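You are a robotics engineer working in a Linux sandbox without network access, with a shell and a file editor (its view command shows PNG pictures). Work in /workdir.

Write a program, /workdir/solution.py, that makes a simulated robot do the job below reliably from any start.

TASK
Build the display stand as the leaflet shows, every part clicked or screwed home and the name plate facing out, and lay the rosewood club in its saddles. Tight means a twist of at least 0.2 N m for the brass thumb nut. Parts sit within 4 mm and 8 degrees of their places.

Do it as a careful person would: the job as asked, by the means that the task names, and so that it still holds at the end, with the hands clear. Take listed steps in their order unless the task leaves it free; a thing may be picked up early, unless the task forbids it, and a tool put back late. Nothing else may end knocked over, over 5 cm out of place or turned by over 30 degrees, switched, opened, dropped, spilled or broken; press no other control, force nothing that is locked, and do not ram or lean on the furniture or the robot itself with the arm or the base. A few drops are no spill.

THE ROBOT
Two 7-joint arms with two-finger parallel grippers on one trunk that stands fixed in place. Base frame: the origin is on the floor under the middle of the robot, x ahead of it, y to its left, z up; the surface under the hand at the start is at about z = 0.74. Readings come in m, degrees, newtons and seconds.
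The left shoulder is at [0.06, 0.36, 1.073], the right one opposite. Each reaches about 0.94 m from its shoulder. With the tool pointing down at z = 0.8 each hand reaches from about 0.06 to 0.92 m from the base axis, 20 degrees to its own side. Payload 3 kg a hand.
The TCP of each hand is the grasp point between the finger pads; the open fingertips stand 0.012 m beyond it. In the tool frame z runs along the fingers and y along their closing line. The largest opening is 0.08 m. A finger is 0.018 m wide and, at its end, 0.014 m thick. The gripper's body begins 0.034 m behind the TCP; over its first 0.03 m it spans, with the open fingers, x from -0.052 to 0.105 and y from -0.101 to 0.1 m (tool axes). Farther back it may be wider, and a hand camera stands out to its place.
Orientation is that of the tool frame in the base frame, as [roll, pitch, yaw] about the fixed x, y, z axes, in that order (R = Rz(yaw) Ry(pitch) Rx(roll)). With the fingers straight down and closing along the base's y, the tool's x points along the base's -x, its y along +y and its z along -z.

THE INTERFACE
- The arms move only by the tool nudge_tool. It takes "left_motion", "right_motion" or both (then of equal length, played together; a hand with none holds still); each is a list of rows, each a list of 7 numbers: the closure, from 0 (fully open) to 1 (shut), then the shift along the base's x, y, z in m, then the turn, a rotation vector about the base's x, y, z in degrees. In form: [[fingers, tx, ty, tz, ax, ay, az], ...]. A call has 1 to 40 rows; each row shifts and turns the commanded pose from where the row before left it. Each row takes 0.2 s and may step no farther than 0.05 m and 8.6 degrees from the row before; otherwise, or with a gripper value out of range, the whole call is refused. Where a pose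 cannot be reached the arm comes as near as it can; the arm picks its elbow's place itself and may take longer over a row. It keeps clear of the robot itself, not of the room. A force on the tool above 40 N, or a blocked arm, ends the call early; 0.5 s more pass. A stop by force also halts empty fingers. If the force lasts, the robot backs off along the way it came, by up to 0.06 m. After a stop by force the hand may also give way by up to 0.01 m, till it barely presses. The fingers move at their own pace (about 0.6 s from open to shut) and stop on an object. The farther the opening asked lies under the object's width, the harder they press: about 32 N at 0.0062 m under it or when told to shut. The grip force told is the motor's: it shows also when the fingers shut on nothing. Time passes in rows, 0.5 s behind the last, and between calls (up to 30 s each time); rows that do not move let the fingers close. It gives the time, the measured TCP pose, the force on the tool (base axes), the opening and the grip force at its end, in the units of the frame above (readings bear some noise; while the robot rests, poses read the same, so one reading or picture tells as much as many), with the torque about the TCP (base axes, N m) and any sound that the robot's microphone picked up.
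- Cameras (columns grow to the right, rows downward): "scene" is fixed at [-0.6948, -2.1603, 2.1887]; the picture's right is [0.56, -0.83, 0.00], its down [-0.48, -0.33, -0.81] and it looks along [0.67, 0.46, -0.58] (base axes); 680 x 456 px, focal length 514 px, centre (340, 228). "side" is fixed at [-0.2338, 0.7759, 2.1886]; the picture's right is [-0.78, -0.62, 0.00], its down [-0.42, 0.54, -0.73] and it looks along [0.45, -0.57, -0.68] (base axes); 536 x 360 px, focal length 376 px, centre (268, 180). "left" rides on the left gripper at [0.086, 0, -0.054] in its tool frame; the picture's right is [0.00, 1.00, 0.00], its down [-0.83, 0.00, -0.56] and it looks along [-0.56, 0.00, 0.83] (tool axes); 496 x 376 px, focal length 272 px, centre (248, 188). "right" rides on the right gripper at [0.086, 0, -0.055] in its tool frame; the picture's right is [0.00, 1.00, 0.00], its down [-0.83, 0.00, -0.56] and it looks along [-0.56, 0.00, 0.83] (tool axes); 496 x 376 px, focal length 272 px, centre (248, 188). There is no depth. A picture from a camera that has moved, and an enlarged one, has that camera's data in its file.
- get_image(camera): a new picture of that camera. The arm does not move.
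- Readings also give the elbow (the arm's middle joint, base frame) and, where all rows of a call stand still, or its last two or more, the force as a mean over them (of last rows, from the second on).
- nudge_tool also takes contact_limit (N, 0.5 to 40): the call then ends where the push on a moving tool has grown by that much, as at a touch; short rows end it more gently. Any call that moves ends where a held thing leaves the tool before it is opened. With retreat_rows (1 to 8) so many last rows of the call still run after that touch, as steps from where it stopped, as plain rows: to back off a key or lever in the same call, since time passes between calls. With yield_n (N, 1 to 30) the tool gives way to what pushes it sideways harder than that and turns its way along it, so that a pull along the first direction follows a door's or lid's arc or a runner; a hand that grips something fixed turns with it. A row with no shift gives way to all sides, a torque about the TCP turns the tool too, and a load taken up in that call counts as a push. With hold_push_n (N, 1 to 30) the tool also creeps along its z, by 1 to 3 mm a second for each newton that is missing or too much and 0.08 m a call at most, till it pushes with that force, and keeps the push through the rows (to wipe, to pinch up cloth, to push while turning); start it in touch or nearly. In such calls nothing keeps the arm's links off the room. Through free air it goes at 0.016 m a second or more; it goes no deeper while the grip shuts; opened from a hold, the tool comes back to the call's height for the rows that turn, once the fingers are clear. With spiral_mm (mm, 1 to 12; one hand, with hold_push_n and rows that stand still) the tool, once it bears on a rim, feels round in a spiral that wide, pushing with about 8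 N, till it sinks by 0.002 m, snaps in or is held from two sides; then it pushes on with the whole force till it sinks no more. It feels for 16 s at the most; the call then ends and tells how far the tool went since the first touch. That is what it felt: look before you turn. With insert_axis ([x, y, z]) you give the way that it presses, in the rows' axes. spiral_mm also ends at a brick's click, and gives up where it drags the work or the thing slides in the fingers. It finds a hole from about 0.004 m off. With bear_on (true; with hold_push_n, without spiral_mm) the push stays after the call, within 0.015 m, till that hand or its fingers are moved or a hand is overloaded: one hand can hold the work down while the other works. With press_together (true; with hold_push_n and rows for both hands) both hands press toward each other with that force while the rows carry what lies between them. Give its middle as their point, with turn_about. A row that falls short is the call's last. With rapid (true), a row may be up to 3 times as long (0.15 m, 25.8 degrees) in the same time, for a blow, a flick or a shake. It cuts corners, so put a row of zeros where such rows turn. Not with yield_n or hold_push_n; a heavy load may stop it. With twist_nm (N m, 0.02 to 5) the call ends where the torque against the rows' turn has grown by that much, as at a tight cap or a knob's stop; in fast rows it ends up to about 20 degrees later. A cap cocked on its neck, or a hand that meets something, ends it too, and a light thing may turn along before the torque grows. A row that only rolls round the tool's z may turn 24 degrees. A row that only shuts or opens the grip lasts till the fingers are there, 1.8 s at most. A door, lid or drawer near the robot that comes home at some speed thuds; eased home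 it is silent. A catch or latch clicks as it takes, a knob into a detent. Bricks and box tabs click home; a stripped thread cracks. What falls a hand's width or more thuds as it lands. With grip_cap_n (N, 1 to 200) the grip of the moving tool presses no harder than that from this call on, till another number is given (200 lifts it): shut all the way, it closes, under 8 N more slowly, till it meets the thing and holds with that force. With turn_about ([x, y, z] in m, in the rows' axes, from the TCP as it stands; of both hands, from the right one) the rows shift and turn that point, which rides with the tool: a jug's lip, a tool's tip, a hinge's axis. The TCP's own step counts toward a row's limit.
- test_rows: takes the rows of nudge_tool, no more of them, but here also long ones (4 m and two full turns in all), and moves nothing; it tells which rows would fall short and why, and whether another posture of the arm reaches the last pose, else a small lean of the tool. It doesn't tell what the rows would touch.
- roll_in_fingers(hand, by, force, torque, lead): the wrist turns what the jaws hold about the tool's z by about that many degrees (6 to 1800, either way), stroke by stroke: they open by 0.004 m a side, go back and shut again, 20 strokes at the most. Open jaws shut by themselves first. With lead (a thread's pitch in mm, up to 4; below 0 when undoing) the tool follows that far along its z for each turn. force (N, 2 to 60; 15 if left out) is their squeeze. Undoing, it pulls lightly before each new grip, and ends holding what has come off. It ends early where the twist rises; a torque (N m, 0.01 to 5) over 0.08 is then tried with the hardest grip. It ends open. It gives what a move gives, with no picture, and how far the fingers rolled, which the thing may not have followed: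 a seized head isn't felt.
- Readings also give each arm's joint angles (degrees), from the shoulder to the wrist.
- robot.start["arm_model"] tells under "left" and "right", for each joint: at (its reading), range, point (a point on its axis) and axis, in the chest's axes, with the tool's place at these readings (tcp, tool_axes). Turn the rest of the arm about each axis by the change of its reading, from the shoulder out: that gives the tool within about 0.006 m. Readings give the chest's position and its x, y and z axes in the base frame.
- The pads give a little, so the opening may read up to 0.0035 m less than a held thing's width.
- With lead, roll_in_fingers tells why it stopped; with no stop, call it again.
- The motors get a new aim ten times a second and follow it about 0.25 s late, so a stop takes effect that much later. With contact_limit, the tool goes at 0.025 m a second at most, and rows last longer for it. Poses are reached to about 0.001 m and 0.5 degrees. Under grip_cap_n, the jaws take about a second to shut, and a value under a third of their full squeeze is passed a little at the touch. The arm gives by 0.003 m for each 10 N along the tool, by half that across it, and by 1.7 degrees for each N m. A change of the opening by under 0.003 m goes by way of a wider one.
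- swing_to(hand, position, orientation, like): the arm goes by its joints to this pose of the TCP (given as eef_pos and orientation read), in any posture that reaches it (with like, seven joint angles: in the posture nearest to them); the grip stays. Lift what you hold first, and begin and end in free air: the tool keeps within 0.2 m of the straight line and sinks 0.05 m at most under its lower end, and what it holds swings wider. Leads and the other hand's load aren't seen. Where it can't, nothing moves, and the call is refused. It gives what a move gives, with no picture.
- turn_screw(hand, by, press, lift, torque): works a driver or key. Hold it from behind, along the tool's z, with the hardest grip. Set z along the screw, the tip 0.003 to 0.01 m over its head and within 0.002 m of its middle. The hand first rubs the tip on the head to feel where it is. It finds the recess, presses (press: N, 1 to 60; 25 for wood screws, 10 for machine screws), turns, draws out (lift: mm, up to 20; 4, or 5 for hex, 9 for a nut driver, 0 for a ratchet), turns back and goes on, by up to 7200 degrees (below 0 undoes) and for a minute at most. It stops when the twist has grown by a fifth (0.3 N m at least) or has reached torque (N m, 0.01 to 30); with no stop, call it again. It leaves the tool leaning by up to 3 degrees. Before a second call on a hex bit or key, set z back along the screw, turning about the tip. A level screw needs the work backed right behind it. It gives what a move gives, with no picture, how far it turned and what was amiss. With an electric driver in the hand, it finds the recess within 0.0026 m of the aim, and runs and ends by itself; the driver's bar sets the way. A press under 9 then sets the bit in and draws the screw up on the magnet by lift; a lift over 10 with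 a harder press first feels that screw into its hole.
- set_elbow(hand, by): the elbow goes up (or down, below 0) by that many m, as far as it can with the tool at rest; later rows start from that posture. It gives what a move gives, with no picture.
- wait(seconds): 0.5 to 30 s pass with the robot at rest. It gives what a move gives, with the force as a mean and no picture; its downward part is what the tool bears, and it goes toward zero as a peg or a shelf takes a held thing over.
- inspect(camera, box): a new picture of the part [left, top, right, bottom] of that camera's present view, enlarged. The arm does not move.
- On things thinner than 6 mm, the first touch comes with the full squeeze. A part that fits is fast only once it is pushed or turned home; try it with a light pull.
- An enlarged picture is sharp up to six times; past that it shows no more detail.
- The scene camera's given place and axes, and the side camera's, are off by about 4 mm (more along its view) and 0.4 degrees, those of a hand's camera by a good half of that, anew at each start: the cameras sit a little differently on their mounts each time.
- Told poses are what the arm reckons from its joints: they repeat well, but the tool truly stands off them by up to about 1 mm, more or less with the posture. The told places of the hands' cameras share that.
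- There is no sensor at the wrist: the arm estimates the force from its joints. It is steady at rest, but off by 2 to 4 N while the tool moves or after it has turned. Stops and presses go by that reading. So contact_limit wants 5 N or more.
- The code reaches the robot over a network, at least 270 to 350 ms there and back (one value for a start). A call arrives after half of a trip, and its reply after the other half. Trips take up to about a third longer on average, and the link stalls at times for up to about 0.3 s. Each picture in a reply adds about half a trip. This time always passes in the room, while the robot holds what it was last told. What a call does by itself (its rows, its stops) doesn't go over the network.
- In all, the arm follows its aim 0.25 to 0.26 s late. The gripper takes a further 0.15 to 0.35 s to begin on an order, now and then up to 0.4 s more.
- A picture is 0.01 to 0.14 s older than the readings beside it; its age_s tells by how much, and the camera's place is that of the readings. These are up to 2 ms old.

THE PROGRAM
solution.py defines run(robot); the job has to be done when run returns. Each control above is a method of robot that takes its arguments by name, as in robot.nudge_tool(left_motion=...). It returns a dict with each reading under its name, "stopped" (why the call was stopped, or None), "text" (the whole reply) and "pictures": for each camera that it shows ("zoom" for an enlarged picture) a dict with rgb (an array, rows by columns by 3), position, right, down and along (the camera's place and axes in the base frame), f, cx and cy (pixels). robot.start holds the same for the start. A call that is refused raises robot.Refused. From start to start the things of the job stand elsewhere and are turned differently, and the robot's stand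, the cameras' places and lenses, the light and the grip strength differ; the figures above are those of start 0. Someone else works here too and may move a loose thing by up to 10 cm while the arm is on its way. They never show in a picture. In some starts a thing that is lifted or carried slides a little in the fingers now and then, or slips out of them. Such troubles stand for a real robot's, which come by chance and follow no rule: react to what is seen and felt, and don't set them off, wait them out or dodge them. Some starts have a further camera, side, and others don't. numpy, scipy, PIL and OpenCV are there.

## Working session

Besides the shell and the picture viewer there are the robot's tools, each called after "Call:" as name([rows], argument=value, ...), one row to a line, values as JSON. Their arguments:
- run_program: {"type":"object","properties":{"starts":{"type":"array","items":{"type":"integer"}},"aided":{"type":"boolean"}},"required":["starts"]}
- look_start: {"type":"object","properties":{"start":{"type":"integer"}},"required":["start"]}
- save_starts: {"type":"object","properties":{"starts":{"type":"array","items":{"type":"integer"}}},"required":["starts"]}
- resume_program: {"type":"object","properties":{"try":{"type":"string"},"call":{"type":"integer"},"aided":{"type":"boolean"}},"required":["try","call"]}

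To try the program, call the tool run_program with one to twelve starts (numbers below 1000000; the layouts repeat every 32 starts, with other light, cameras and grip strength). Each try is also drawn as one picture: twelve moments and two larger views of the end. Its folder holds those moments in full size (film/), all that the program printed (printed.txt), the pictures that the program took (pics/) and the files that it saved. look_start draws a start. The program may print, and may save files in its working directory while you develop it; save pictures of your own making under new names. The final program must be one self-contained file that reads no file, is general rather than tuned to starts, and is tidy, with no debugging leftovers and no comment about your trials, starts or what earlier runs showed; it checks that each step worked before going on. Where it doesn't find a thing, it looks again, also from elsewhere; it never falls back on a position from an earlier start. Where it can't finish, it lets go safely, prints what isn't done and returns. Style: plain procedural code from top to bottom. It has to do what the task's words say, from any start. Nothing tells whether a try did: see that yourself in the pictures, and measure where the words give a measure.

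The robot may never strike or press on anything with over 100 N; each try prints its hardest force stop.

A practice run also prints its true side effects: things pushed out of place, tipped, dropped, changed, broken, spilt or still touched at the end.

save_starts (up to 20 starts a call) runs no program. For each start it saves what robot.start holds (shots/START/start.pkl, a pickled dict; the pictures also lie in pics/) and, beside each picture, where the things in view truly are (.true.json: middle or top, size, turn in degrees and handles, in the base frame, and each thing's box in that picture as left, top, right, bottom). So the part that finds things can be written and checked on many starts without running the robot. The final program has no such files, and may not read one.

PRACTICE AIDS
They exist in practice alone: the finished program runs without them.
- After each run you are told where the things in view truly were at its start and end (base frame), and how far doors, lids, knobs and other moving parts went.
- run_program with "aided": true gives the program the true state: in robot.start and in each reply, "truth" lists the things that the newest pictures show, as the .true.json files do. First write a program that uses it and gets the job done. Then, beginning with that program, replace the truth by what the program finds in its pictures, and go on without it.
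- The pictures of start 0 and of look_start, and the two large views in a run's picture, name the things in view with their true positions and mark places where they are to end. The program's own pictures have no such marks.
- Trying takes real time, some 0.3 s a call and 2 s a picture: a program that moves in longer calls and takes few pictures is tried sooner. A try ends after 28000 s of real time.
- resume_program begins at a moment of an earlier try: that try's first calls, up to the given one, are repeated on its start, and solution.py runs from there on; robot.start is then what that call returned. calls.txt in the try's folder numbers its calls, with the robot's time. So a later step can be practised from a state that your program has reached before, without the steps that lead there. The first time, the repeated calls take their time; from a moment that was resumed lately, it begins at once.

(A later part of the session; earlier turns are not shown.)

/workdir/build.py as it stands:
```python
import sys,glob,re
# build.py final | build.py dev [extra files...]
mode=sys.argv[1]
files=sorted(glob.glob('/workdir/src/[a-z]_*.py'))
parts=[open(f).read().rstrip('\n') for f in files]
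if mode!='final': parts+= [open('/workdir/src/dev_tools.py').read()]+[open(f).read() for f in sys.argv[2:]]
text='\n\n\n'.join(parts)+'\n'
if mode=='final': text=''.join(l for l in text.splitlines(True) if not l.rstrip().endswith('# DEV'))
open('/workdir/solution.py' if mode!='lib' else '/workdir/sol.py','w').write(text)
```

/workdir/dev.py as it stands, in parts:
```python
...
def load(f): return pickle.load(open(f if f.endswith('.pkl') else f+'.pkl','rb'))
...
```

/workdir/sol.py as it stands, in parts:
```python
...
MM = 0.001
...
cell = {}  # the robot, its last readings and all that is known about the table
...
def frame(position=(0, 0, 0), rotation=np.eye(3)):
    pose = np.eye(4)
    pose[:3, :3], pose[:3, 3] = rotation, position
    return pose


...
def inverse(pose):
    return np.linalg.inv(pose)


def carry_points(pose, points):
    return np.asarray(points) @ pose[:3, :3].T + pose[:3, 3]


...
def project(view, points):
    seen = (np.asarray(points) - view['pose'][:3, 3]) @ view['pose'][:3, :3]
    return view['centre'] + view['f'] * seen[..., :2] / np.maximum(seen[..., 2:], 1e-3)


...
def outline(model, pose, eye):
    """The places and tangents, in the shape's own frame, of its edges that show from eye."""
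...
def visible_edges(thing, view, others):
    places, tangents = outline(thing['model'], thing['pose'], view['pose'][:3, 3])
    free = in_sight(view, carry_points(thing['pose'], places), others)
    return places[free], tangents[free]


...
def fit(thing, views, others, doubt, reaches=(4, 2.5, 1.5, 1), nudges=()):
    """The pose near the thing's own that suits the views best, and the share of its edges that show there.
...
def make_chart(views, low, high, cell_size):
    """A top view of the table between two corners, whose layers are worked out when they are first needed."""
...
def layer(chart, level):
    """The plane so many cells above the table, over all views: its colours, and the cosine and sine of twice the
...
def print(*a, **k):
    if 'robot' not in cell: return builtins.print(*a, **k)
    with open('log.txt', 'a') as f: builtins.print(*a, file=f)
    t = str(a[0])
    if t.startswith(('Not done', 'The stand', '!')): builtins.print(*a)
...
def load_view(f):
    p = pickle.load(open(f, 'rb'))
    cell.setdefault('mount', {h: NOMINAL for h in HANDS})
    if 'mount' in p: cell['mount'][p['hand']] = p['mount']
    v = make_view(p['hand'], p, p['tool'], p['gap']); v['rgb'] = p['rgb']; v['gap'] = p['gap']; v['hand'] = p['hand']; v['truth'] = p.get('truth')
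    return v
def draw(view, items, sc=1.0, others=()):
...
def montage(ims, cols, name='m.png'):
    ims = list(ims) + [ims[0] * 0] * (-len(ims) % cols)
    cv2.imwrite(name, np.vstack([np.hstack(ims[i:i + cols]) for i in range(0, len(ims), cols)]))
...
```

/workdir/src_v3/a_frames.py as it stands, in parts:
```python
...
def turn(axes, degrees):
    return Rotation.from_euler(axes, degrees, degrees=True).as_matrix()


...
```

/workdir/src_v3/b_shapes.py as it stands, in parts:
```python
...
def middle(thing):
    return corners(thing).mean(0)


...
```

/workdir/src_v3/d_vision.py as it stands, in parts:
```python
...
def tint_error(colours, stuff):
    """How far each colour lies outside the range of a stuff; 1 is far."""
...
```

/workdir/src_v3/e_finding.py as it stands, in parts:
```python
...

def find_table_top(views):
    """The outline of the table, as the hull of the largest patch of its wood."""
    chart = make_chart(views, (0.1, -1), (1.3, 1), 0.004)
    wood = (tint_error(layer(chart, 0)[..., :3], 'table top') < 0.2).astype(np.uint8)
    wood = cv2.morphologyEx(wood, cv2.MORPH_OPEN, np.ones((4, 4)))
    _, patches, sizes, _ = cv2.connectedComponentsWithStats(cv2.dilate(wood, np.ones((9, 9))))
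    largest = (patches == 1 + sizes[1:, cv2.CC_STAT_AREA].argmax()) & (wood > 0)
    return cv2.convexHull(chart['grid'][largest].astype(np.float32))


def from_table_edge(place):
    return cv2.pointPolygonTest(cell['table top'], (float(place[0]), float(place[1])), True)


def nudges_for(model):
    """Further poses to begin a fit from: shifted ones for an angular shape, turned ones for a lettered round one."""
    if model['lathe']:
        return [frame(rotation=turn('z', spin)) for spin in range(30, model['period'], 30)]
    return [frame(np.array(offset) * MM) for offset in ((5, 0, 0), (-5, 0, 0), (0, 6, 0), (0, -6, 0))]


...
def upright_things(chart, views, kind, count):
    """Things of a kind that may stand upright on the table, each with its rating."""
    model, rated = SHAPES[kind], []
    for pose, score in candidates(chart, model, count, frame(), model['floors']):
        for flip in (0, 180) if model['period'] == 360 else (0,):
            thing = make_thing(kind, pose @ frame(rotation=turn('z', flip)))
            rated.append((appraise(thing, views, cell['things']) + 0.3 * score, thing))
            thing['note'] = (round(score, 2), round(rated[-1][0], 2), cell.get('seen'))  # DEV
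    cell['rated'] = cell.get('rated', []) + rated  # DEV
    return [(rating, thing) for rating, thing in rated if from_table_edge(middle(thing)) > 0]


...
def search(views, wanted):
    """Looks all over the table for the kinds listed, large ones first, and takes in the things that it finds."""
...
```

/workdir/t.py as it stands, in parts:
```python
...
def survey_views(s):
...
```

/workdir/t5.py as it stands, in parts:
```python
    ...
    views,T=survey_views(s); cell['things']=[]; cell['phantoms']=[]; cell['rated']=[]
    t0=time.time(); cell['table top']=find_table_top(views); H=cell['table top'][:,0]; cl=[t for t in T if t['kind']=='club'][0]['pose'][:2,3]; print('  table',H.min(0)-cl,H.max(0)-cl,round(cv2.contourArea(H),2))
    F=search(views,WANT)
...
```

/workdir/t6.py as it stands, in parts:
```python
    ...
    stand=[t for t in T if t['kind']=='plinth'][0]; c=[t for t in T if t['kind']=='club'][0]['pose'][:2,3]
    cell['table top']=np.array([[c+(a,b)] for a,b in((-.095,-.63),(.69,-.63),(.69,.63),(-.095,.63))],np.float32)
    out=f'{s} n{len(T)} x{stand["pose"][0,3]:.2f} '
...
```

```bash
cd /workdir && python build.py lib && cat > t15.py <<'EOF'
from sol import *
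import sys
ims=[]
for run in sys.argv[1:]:
    cell.update(table=0.74)
    s=pickle.load(open(f'runs/{run}/s053.pkl','rb')) if os.path.exists(f'runs/{run}/s053.pkl') else None
    views=[load_view(f'runs/{run}/'+os.path.basename(f)) for f,_ in s['overview']]
    print([ (v['pose'][:2,3]).round(2).tolist() for v in views])
    chart = make_chart(views, (0.1, -1), (1.3, 1), 0.003)
    im=layer(chart,0)[...,:3].clip(0,255).astype(np.uint8)[:,:,::-1].copy()
    cv2.polylines(im,[((s['table top']-(0.1,-1))/0.003).astype(np.int32)],True,(0,255,0))
    ims.append(im[::-1])
montage(ims,len(ims))
montage([cv2.resize(v['rgb'][:,:,::-1],None,fx=.6,fy=.6) for v in views[:12]],4,'m2.png')
EOF
python t15.py 023_start75 023_start77
```

```text
[[0.36, 0.54], [0.36, 0.32], [0.36, 0.1], [0.49, 0.1], [0.49, 0.32], [0.49, 0.54], [0.36, -0.54], [0.36, -0.32], [0.36, -0.1], [0.49, -0.1], [0.49, -0.32], [0.49, -0.54], [0.68, -0.1], [0.68, -0.32], [0.68, -0.54], [0.68, 0.1], [0.68, 0.32], [0.68, 0.54]]
[[0.36, 0.54], [0.36, 0.32], [0.36, 0.1], [0.49, 0.1], [0.49, 0.32], [0.49, 0.54], [0.36, -0.54], [0.36, -0.32], [0.36, -0.1], [0.49, -0.1], [0.49, -0.32], [0.49, -0.54], [0.68, -0.1], [0.68, -0.32], [0.68, -0.54], [0.68, 0.1], [0.68, 0.32], [0.68, 0.54]]
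```

View /workdir/m.png

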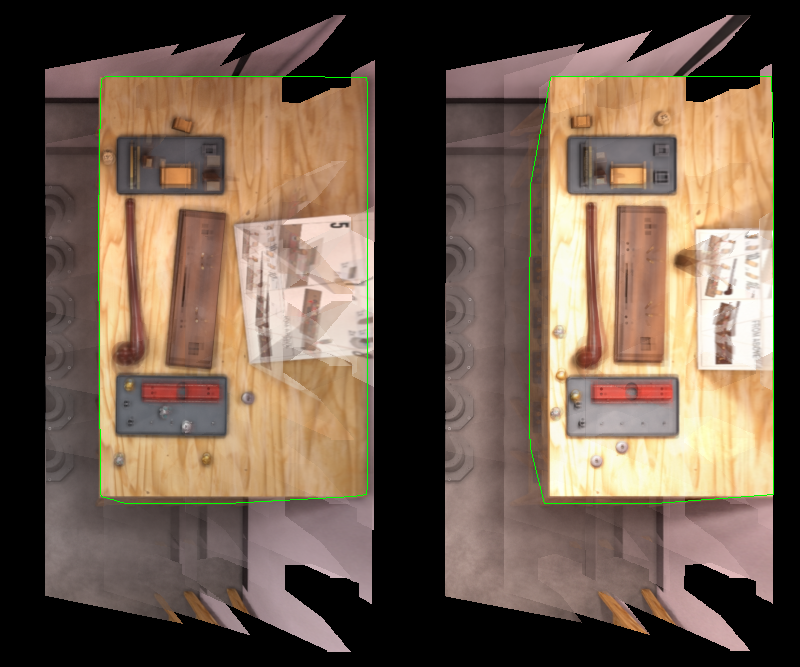

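View /workdir/m2.png

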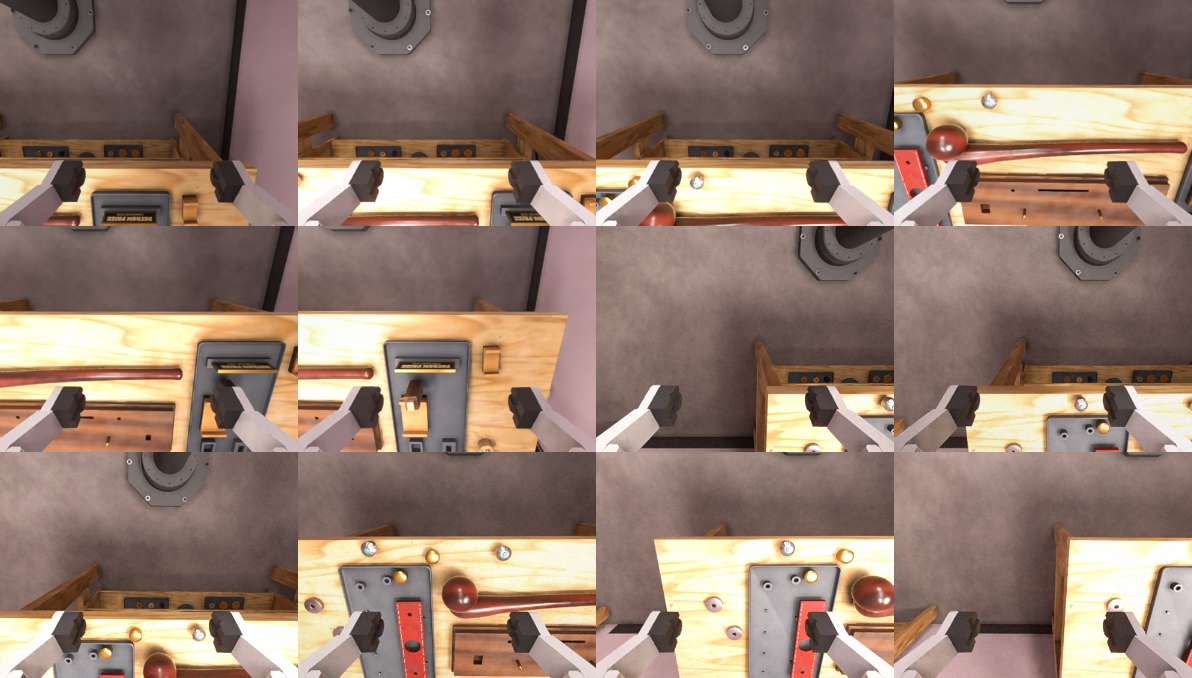

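```bash
cd /workdir && cat > ed.py <<'EOF'
def sub(f, a, b, n=1):
    f = f if '/' in f else __import__('glob').glob(f'/workdir/src/{f}_*.py')[0]
    s = open(f).read(); assert s.count(a) >= 1, (f, a); assert n == 0 or s.count(a) == 1, ('many', f, a)
    open(f, 'w').write(s.replace(a, b))
def replace_def(f, name, text):
    import re
    f = f if '/' in f else __import__('glob').glob(f'/workdir/src/{f}_*.py')[0]
    s = open(f).read()
    m = re.search(r'^def ' + name + r'\(.*?(?=^\S|\Z)', s[s.index('def ' + name + '('):] if False else s, re.S | re.M)
    start = m.start(); rest = s[start:]
    m2 = re.search(r'\n\n\n(?=\S)', rest); end = start + (m2.start() if m2 else len(rest))
    open(f, 'w').write(s[:start] + text.strip('\n') + (s[end:] if m2 else '\n'))
EOF
python - <<'EOF'
from ed import *
replace_def('e', 'find_table_top', '''
def find_table_top(views):
    """The outline of the table: the largest patch of its wood, less the darker shelf and sides that show below."""
    chart = make_chart(views, (0.1, -1), (1.3, 1), 0.004)
    colours = layer(chart, 0)[..., :3]
    wood = cv2.morphologyEx((tint_error(colours, 'table top') < 0.2).astype(np.uint8), cv2.MORPH_OPEN, np.ones((4, 4)))
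    _, patches, sizes, _ = cv2.connectedComponentsWithStats(cv2.dilate(wood, np.ones((9, 9))))
    around = patches == 1 + sizes[1:, cv2.CC_STAT_AREA].argmax()
    places, slopes = chart['grid'][around], np.dstack(np.gradient(colours[..., 1])[::-1])[around]
    top = places[wood[around] > 0]
    for side in 0, 90, -90:
        borders = []
        for inward in turn('z', side + np.arange(-5, 5.1, 0.5)[:, None])[:, :2, 0]:
            depths = (places @ inward).min() + np.arange(0, 0.13, 0.004)
            steps = np.histogram(places @ inward, depths + 1e-4, weights=slopes @ inward)[0]
            borders.append((steps.max(), inward, depths[steps.argmax() + 1]))
        _, inward, depth = max(borders, key=lambda border: border[0])
        top = top[top @ inward > depth]
    return cv2.convexHull(top.astype(np.float32))
''')
EOF
python build.py lib; sed -n 1,30p t5.py; ls runs | tr '\n' ' '
```

```text
from t import *
cell['table']=0.74
WANT=['plinth','leaflet','brass tray','pillar tray']+[k for k,_,_ in STEPS]
rows=[]
for s in map(int,sys.argv[1:]):
    views,T=survey_views(s); cell['things']=[]; cell['phantoms']=[]; cell['rated']=[]
    t0=time.time(); cell['table top']=find_table_top(views); H=cell['table top'][:,0]; cl=[t for t in T if t['kind']=='club'][0]['pose'][:2,3]; print('  table',H.min(0)-cl,H.max(0)-cl,round(cv2.contourArea(H),2))
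    F=search(views,WANT)
    bad=[]
    for t in T:
        c=[f for f in F if f['kind']==t['kind']]
        f=min(c,key=lambda f:apart(f['pose'],t['pose']),default=None)
        if f is None: bad.append((t['kind'],'MISSING',t['pose'][:3,3])); continue
        e=np.r_[(f['pose']-t['pose'])[:3,3]*1e3,wrap(heading(f['pose'][:3,0])-heading(t['pose'][:3,0]),t['model']['period'] or 1e-9)]
        rows.append((s,t['kind'],e,f['note']))
        if np.abs(e[:3]).max()>3 or abs(e[3])>3: bad.append((t['kind'],e.round(1),f['note'][:2]))
    false=[(r,th['kind'],tuple(th['pose'][:2,3].round(3).tolist())) for r,th in cell['rated'] if not any(apart(th['pose'],t['pose'])<0.015 and t['kind']==th['kind'] for t in T) and not overlaps(th,T,0.12) and from_table_edge(middle(th))>0]
    print(s,len(T),len(F),round(time.time()-t0,1),bad,'false',[(round(r,2),k,p) for r,k,p in sorted(false,reverse=True)[:3]],flush=True)
pickle.dump(rows,open(f'rows{sys.argv[1]}.pkl','wb'))
003_start0 004_start0 005_start0 006_start31 007_start31 008_start31 009_start31 010_start31 011_start32 011_start33 011_start34 011_start35 011_start36 011_start37 011_start38 011_start39 011_start40 011_start41 011_start42 011_start43 012_start36 012_start41 012_start50 012_start62 013_start64 013_start65 013_start66 013_start67 013_start69 013_start70 013_start71 013_start72 013_start73 013_start74 013_start75 013_start76 014_start71 015_start72 016_start72 017_start72 018_start72 019_start66 020_start66 021_start64 021_start72 021_start75 021_start77 022_start75 022_start77 023_start75 023_start77 
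```

```bash
cd /workdir && cat t.py | head -30; cat > t15.py <<'EOF'
from t import *
cell['table']=0.74
ims=[]
def todo():
    for s in range(32,44): yield s, survey_views(s)[0]
    for run in '023_start75 023_start77 021_start64 021_start72'.split():
        yield run,[load_view(f'runs/{run}/v{n:03d}.pkl') for n in list(range(4,10))+list(range(13,25))]
for s,views in todo():
    H=find_table_top(views)
    r=cv2.minAreaRect(H); print(s,H[:,0].min(0),H[:,0].max(0),round(r[2],1))
    chart = make_chart(views, (0.1, -1), (1.3, 1), 0.006)
    im=layer(chart,0)[...,:3].clip(0,255).astype(np.uint8)[:,:,::-1].copy()
    cv2.polylines(im,[((H-(0.1,-1))/0.006*16).astype(np.int32)],True,(0,255,0),1,cv2.LINE_AA,4)
    ims.append(im[::-1][20:-20,20:])
montage(ims,8)
EOF
python t15.py
```

```text
from sol import *
import sys
def survey_views(s):
    R=f'runs/011_start{s}/'; views=[]
    cell['mount']={h:NOMINAL for h in HANDS}
    for h in HANDS:
        m,share=corrected_mount(NOMINAL,[load_view(R+f'f{h}{k}.pkl') for k in(-1,0,1)]); cell['mount'][h]=m
        d=inverse(NOMINAL)@m
        if share<0.9: print(s,h,'CAL',round(share,2),(d[:3,3]*1e3).round(2))
        views+=[load_view(R+f'{h}{k}.pkl') for k in range(9)]
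    T={}
    for l in [pickle.load(open(R+'T.pkl','rb'))]+[v['truth'] for v in views]:
        for t in truth_things(l): T[t['kind'],*t['pose'][:2,3].round(2)]=t
    return views,list(T.values())
if __name__=='__main__':
  for s in range(32,44):
    views,T=survey_views(s)
    t0=time.time()
    chart=make_chart(views,(0.22,-0.75),(1.0,0.75),0.002)
    line_=f'{s} '
    for kind in ('washer','nut','token','concho','slim pillar','stout pillar','small saddle','large saddle'):
        per=SHAPES[kind]['period']
        rests=[frame(rotation=turn('z',a)) for a in(range(0,per,12) if per else [0])]
        C=candidates(chart,kind,rests,(0.74,0.744),12)
        tr=[t for t in T if t['kind']==kind]
        hit=[i for i,(p,sc) in enumerate(C) if any(apart(p,t['pose'])<0.008 for t in tr)]
        miss=[sc for i,(p,sc) in enumerate(C) if i not in hit]
        line_+=f"{kind[:7]} {hit}/{len(tr)} {' '.join('%.2f'%C[i][1] for i in hit)} v {miss[0]:.2f} | "
    print(line_,round(time.time()-t0,1),flush=True)
    if s==33: break
32 [ 0.4   -0.636] [1.2  0.62] 0.0
33 [ 0.452 -0.684] [1.22  0.568] 90.0
34 [ 0.352 -0.488] [1.156 0.768] 90.0
35 [ 0.452 -0.588] [1.228 0.668] 90.0
36 [ 0.4   -0.588] [1.216 0.668] 90.0
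37 [ 0.448 -0.588] [1.224 0.668] 90.0
38 [ 0.452 -0.636] [1.224 0.62 ] 90.0
39 [ 0.496 -0.636] [1.228 0.62 ] 90.0
40 [ 0.352 -0.584] [1.152 0.668] 90.0
41 [ 0.4   -0.636] [1.2  0.62] 90.0
42 [ 0.452 -0.584] [1.228 0.668] 90.0
43 [ 0.4   -0.492] [1.204 0.768] 0.0
023_start75 [ 0.4   -0.492] [1.204 0.768] 0.0
023_start77 [ 0.548 -0.488] [1.22 0.74] 90.0
021_start64 [ 0.4   -0.636] [1.204 0.62 ] 0.0
021_start72 [ 0.352 -0.584] [1.152 0.668] 90.0
```

View /workdir/m.png

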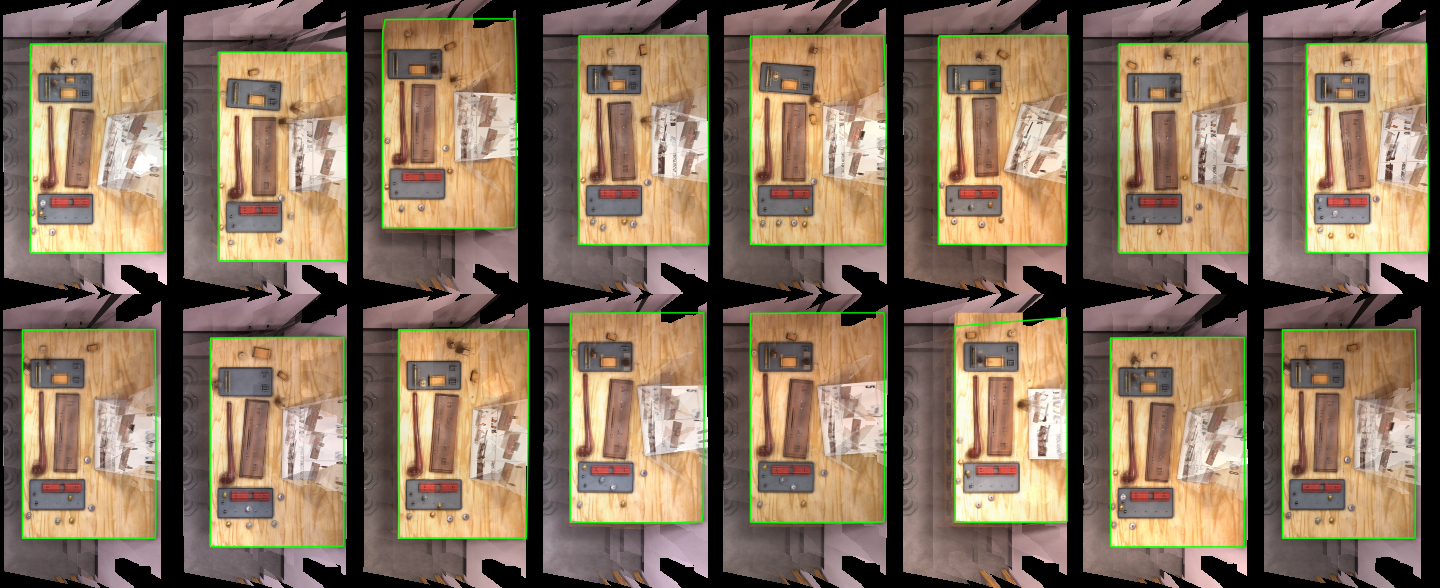

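```bash
cd /workdir && python - <<'EOF'
from ed import *
sub('e', "    for side in 0, 90, -90:\n", "    for side, fringe in (0, 0.13), (90, 0.07), (-90, 0.07):\n")
sub('e', "np.arange(0, 0.13, 0.004)", "np.arange(0, fringe, 0.004)")
sub('e', "if from_table_edge(middle(thing)) > 0]", "if from_table_edge(middle(thing)) > -0.01]")
sub('./t6.py', "cell['table top']=np.array([[c+(a,b)] for a,b in((-.095,-.63),(.69,-.63),(.69,.63),(-.095,.63))],np.float32)",
 """tr=[t['pose'][:2,3] for t in T if 'tray' in t['kind']]; c=np.array([round((tr[0][0]-0.21)/0.05)*0.05,round((c[1]+0.01)/0.05)*0.05-0.01])
    cell['table top']=np.array([[c+(a,b)] for a,b in((0,-.63),(.8,-.63),(.8,.63),(0,.63))],np.float32)""")
sub('./t6.py', """{p['cost']:.2f} \"""", """{p['cost']:.2f}{'' if p['aim']=='seat' else '@%.0f'%(1e3*from_table_edge(p['target'][:2,3]))} \"""")
EOF
python build.py lib; (timeout 560 python t6.py 13 23 > o1.txt 2>&1 &) ; timeout 560 python t6.py 0 13 > o2.txt 2>&1; cat o2.txt o1.txt
```

```text
0 n17 x0.69 washerR20:1.52 nut>L10:0.46@49 nut>R-40:2.00@49 stoutp>L-0:0.40@49 larges>L-0:0.40@49  33
1 n17 x0.72 stoutp>L10:0.46@42 larges>L-0:0.63@42  5
2 n17 x0.59 washer>R-40:1.42@49  16
3 n17 x0.70 nut>L-10:0.46@49 stoutp>L-0:0.40@49 larges>L-0:0.63@49  7
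4 n17 x0.66 smalls>L-30:1.02@56  16
5 n17 x0.73 washer>R-0:0.40@49 nut>R-0:0.40@49 stoutp>L-0:0.40@49 larges>L-0:0.63@49  11
6 n17 x0.72 washer>R-40:1.82@42 nut>R10:0.53@42 token>L-40:1.54@42 stoutp>L-0:0.40@42 larges>L-0:0.47@35  57
7 n17 x0.78 panel>R-0:1.40@49 panelL20:1.00 washerR-30:1.40 nutR-0:0.86 nut>R-0:0.94@49 nutL-0:0.54 stoutp>L-0:0.40@49 larges>L-0:0.40@49  17
8 n17 x0.61  5
9 n17 x0.66  6
10 n17 x0.72 washer>R10:0.46@42 nut>R10:0.51@42 smallsL-20:1.12  8
11 n17 x0.68 washer>R10:0.46@161 nut>L-20:0.67@35 concho>R-0:0.40@161  15
12 n17 x0.71 nut>R10:0.47@49 stoutp>L-0:0.40@49 larges>L-0:0.40@42  9
13 n17 x0.81 panel>R-0:1.48@49 panelL-0:1.03 washer>R-0:0.85@49 washer>R-0:0.51@49 nutL20:3.45 nut>R20:1.44@49 token>L-40:1.50@49 stoutp>L-40:2.85@49 larges>L-0:0.85@49 clubL-0:1.07  36
14 n16 x0.60  5
15 n17 x0.60  5
16 n17 x0.66 washer>R20:0.63@35 stoutp>L40:1.55@56  18
17 n17 x0.67 stoutp>L-30:1.12@42 largesL-10:0.51  13
18 n17 x0.62  6
19 n17 x0.65 washerR20:1.24 largesL-10:0.55  6
20 n15 x0.59 washerR-20:1.17  11
21 n17 x0.76 panelL-30:2.00 washer>R-0:0.40@35 nutL-0:0.97 nut>R-40:1.32@35 concho>R-30:0.97@35 slimpi>L-50:3.09@35  27
22 n17 x0.70 washer>R-0:0.40@49 nut>R-10:0.46@49 nut>L20:0.64@49 smalls>L-40:2.91@49  37
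```

```bash
cd /workdir && grep -A32 "STEP club" runs/023_start75/log.txt | cut -c1-200; cat t10.py
```

```text
STEP club (-23.5, 8.5, 68) 1350.6
   snapshot 529 
      recognise club v139 share 0.72 rating 155.07 moved [-3.7 -1.   2.1] [-2.   0.2 -0.2]
! examine club [0.4815 0.1511] (array([0.4807, 0.1552, 0.7422]), 2)
   snapshot 535 
  plan right seat 0.0 [0.4807 0.1552 0.7422] [91.  0.  2.] [0.6892 0.1553 0.8317] [85.  0. -0.] 0
      look club v140 share 0.76 rating 0.76 moved [-0.   0.5 -1.1] [-0.1  0.2  0. ]
      look club v141 share 0.86 rating 0.86 moved [-0.1  0.2 -0.6] [-0.   0.2 -0.1]
    carry 21 heights [51, 84, 124, 140, 146, 145]
! SLID club 0.0 0.25
      held club v142 share 0.25 rating 0.25 moved [-1.2 -0.2 14.6] [ 0.4  9.9 -0.4]
      stand plinth v142 share 0.73 rating 0.73 moved [0.2 0.9 0.8] [-0.1  0.2 -0.3]
! SLID club 0.0 0.23
      held club v144 share 0.23 rating 0.23 moved [-1.4 -0.4 20.1] [ 0.2 11.8 -0.1]
      stand plinth v144 share 0.71 rating 0.71 moved [0.4 0.1 0.2] [ 0.1 -0.1 -0. ]
    #552 1405.9 nudge r contac=6 [702.5  57.4 848.9] F [-0.3 -2.1 -1.8] gap 32.7 | stopped in row 10 (right hand): TOUCH
    lowered [ 0.5 -0.4 -0.1]
        truth rosewood club [0.692, 0.149, 0.866] yaw -95.0 tilt 0
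      stand plinth v145 share 0.66 rating 0.66 moved [-0.   0.2  0.4] [-0.1 -0.   0.1]
      seated club v146 share 0.79 rating 0.79 moved [ 0.1  1.3 -0.4] [-0.3  0.5  0.1]
        truth rosewood club [0.692, 0.146, 0.866] yaw -95.0 tilt 0
      recognise club v149 share 0.53 rating 87.80 moved [ 0.4  1.3 -0.6] [-1.3 -0.1 -0.2]
! examine club [0.6903 0.154 ] (array([0.6919, 0.154 , 0.8326]), 1)
The stand is built and the club is on it.
from sol import *
import sys
cell.update(table=0.74,things=[])
ims=[]
for a in sys.argv[2:]:
    n=pickle.load(open(f'runs/{sys.argv[1]}/n{a}.pkl','rb'))
    v=load_view(f'runs/{sys.argv[1]}/v{n["views"][-1]:03d}.pkl')
    th=dict(n['thing'],pose=n['pose'])
    im=draw(v,[th],1.0,n['others']); ims.append(cv2.resize(im,(496,376)))
    print(a,round(n['share'],2),len(visible_edges(th,v,n['others'])[0]))
montage(ims,min(len(ims),3))
```

```bash
cd /workdir && python t10.py 023_start75 141_look 142_held 144_held 146_seated 149_recognise 143_held 2>&1 | tail -3; python t10.py 023_start75 141_look 142_held 144_held 146_seated 149_recognise
```

```text
    n=pickle.load(open(f'runs/{sys.argv[1]}/n{a}.pkl','rb'))
                  ~~~~^^^^^^^^^^^^^^^^^^^^^^^^^^^^^^^^^^^^^
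FileNotFoundError: [Errno 2] No such file or directory: 'runs/023_start75/n143_held.pkl'
141_look 0.86 50
142_held 0.25 20
144_held 0.23 19
146_seated 0.79 50
149_recognise 0.53 135
```

View /workdir/m.png

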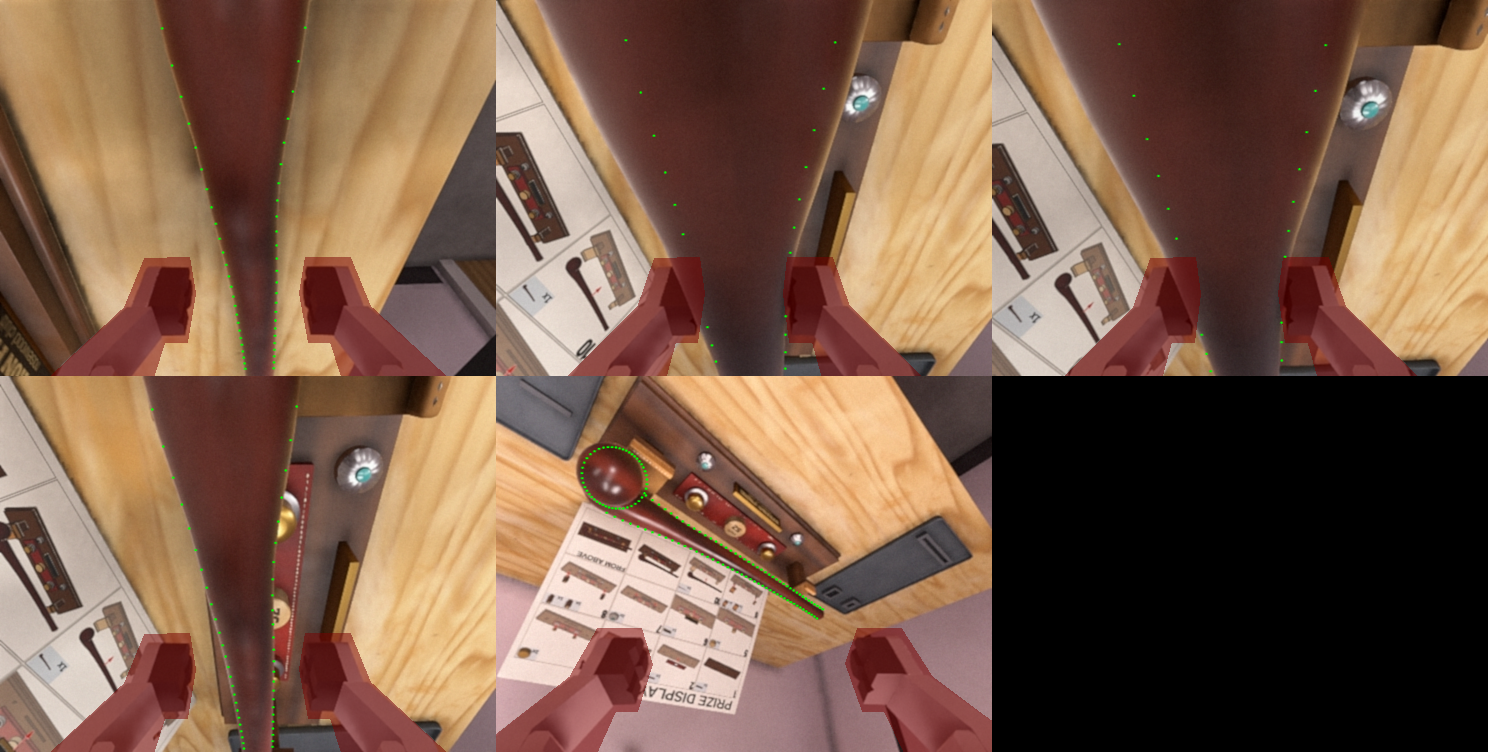

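```bash
cd /workdir && cat > t16.py <<'EOF'
from sol import *
cell.update(table=0.74,things=[])
n=pickle.load(open('runs/023_start75/n142_held.pkl','rb')); v=load_view('runs/023_start75/v142.pkl')
th=n['thing']
P,T=outline(th['model'],th['pose'],v['pose'][:3,3]); print(len(P), len(visible_edges(th,v,n['others'])[0]), len(visible_edges(th,v,[])[0]))
print([ (o['kind']) for o in n['others']])
pose,share=fit(th,[v],[],(0.3,2,0.7,1,1,0.7),(4,2.5,1.5,1,0.7)); print(share,(inverse(th['pose'])@pose)[:3,3]*1e3)
montage([draw(v,[th],1.3),draw(v,[dict(th,pose=pose)],1.3)],2)
EOF
python t16.py
```

```text
40 3 3
['plinth', 'leaflet', 'brass tray', 'pillar tray']
0.0 [ 0. -0.  0.]
```

View /workdir/m.png

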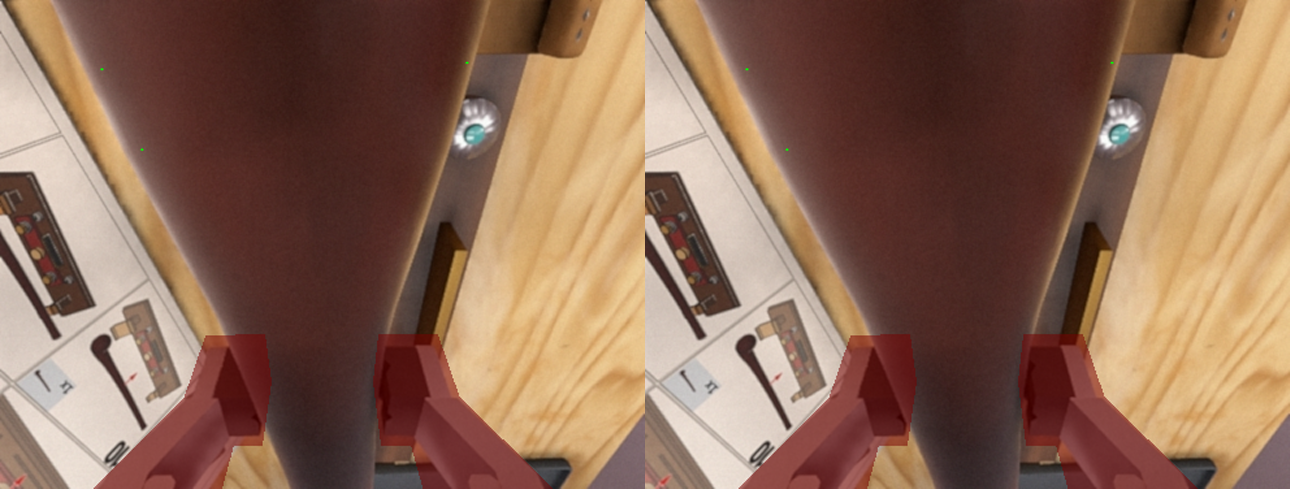

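```bash
cd /workdir && ls start0/pics; python - <<'EOF'
import json,glob
for f in glob.glob('shots/0/pics/*.true.json'):
    j=json.load(open(f)); print(f, type(j), list(j.keys()) if isinstance(j,dict) else '')
    for t in (j if isinstance(j,list) else j['things']):
        if t['name'] in('rosewood club','walnut plinth') or 'yaw' not in t: print('  ',t)
EOF
cat start0/pics/000_left.json | head -40; grep -h "truth rosewood\|truth walnut" runs/0{13,19,20}_start6[67]/log.txt
```

```text
000_left.json
000_left.png
000_right.json
000_right.png
000_scene.json
000_scene.png
000_side.json
000_side.png
shots/0/pics/000_side.true.json <class 'dict'> ['time_s', 'things']
   {'name': 'walnut plinth', 'centre': [0.69, -0.01, 0.764], 'size': [0.47, 0.14, 0.048], 'yaw': -94.0, 'tilt': 0, 'foot_top_z': [0.74, 0.788], 'box': [173, 215, 235, 264]}
   {'name': 'rosewood club', 'centre': [0.508, -0.01, 0.774], 'size': [0.499, 0.09, 0.07], 'yaw': -90.0, 'tilt': 0, 'foot_top_z': [0.737, 0.81], 'box': [207, 209, 285, 281]}
shots/0/pics/000_scene.true.json <class 'dict'> ['time_s', 'things']
   {'name': 'walnut plinth', 'centre': [0.69, -0.01, 0.764], 'size': [0.47, 0.14, 0.048], 'yaw': -94.0, 'tilt': 0, 'foot_top_z': [0.74, 0.788], 'box': [118, 170, 192, 210]}
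   {'name': 'rosewood club', 'centre': [0.508, -0.01, 0.774], 'size': [0.499, 0.09, 0.07], 'yaw': -90.0, 'tilt': 0, 'foot_top_z': [0.737, 0.81], 'box': [95, 186, 159, 221]}
shots/0/pics/000_right.true.json <class 'dict'> ['time_s', 'things']
   {'name': 'walnut plinth', 'centre': [0.69, -0.01, 0.764], 'size': [0.47, 0.14, 0.048], 'yaw': -94.0, 'tilt': 0, 'foot_top_z': [0.74, 0.788], 'box': [247, 186, 496, 268]}
   {'name': 'rosewood club', 'centre': [0.508, -0.01, 0.774], 'size': [0.499, 0.09, 0.07], 'yaw': -90.0, 'tilt': 0, 'foot_top_z': [0.737, 0.81], 'box': [238, 97, 496, 166]}
shots/0/pics/000_left.true.json <class 'dict'> ['time_s', 'things']
   {'name': 'walnut plinth', 'centre': [0.69, -0.01, 0.764], 'size': [0.47, 0.14, 0.048], 'yaw': -94.0, 'tilt': 0, 'foot_top_z': [0.74, 0.788], 'box': [0, 142, 320, 240]}
   {'name': 'rosewood club', 'centre': [0.508, -0.01, 0.774], 'size': [0.499, 0.09, 0.07], 'yaw': -90.0, 'tilt': 0, 'foot_top_z': [0.737, 0.81], 'box': [0, 66, 348, 107]}
{"position": [0.4415, 0.1276, 1.0894], "right": [0.0026, 1.0, -0.001], "down": [0.8264, -0.0015, 0.5632], "along": [0.5632, -0.0023, -0.8264], "f": 271.5, "cx": 248.0, "cy": 188.0, "age_s": 0.085}        truth walnut plinth [0.59, 0.138, 0.764] yaw -90.0 tilt 0
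        truth rosewood club [0.599, 0.162, 0.866] yaw -90.0 tilt 0
        truth walnut plinth [0.7, 0.034, 0.764] yaw -87.0 tilt 0
        truth rosewood club [0.708, 0.056, 0.866] yaw -86.0 tilt 0
```

```bash
cd /workdir && cat > t16.py <<'EOF'
from sol import *
cell.update(table=0.74,things=[])
ims=[]
for k,vs in ((139,(137,138,139)),(149,(147,148,149))):
    n=pickle.load(open(f'runs/023_start75/n{k}_recognise.pkl','rb')); V=[load_view(f'runs/023_start75/v{i}.pkl') for i in vs]
    th=dict(n['thing'],pose=n['pose'])
    for v in V:
        im=draw(v,[th],3); c=(project(v,carry_points(th['pose'],(0.2,0,0.03)))*3).astype(int)
        im=np.pad(im,((200,200),(200,200),(0,0))); ims.append(im[c[1]:c[1]+400,c[0]:c[0]+400] if 0<c[0]<1480 and 0<c[1]<1120 else np.zeros((400,400,3),np.uint8))
    for d in (-6,-3,0,3,6,9):
        pose,share=fit(dict(th,pose=th['pose']@frame((d*MM,0,0))),V,n['others'],(2,2,2,4,0.35,0.7),(2.5,1.5,1,0.7)); print(k,d,round(share,3),pose[:3,3]*1e3,Rotation.from_matrix(pose[:3,:3]).as_euler('xyz',degrees=True).round(1))
montage(ims,3)
EOF
python t16.py
```

```text
139 -6 0.696 [479.9796 156.9709 742.7258] [ -4.2   0.1 -89.3]
139 -3 0.712 [480.4666 155.8814 742.3166] [ -2.6   0.2 -89.2]
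139 0 0.713 [480.6893 155.3639 742.1751] [ -2.    0.2 -89.2]
139 3 0.718 [480.8698 154.3373 742.1113] [ -2.    0.2 -89.1]
139 6 0.712 [480.7971 152.8556 742.3362] [ -2.2   0.1 -89.1]
139 9 0.705 [482.0542 149.7217 741.3892] [  2.7   0.2 -89.1]
149 -6 0.484 [692.2536 159.8779 832.2553] [ -1.6   0.1 -94.9]
149 -3 0.521 [691.8119 154.8523 832.6792] [ -1.8  -0.  -95. ]
149 0 0.526 [691.8847 153.7921 832.5371] [ -1.2  -0.  -94.9]
149 3 0.633 [691.3762 148.741  833.0851] [ -1.8  -0.1 -94.9]
149 6 0.632 [691.4205 148.5436 833.0086] [ -1.8  -0.2 -95. ]
149 9 0.597 [691.7994 146.5615 832.6165] [ -0.1  -0.1 -94.9]
```

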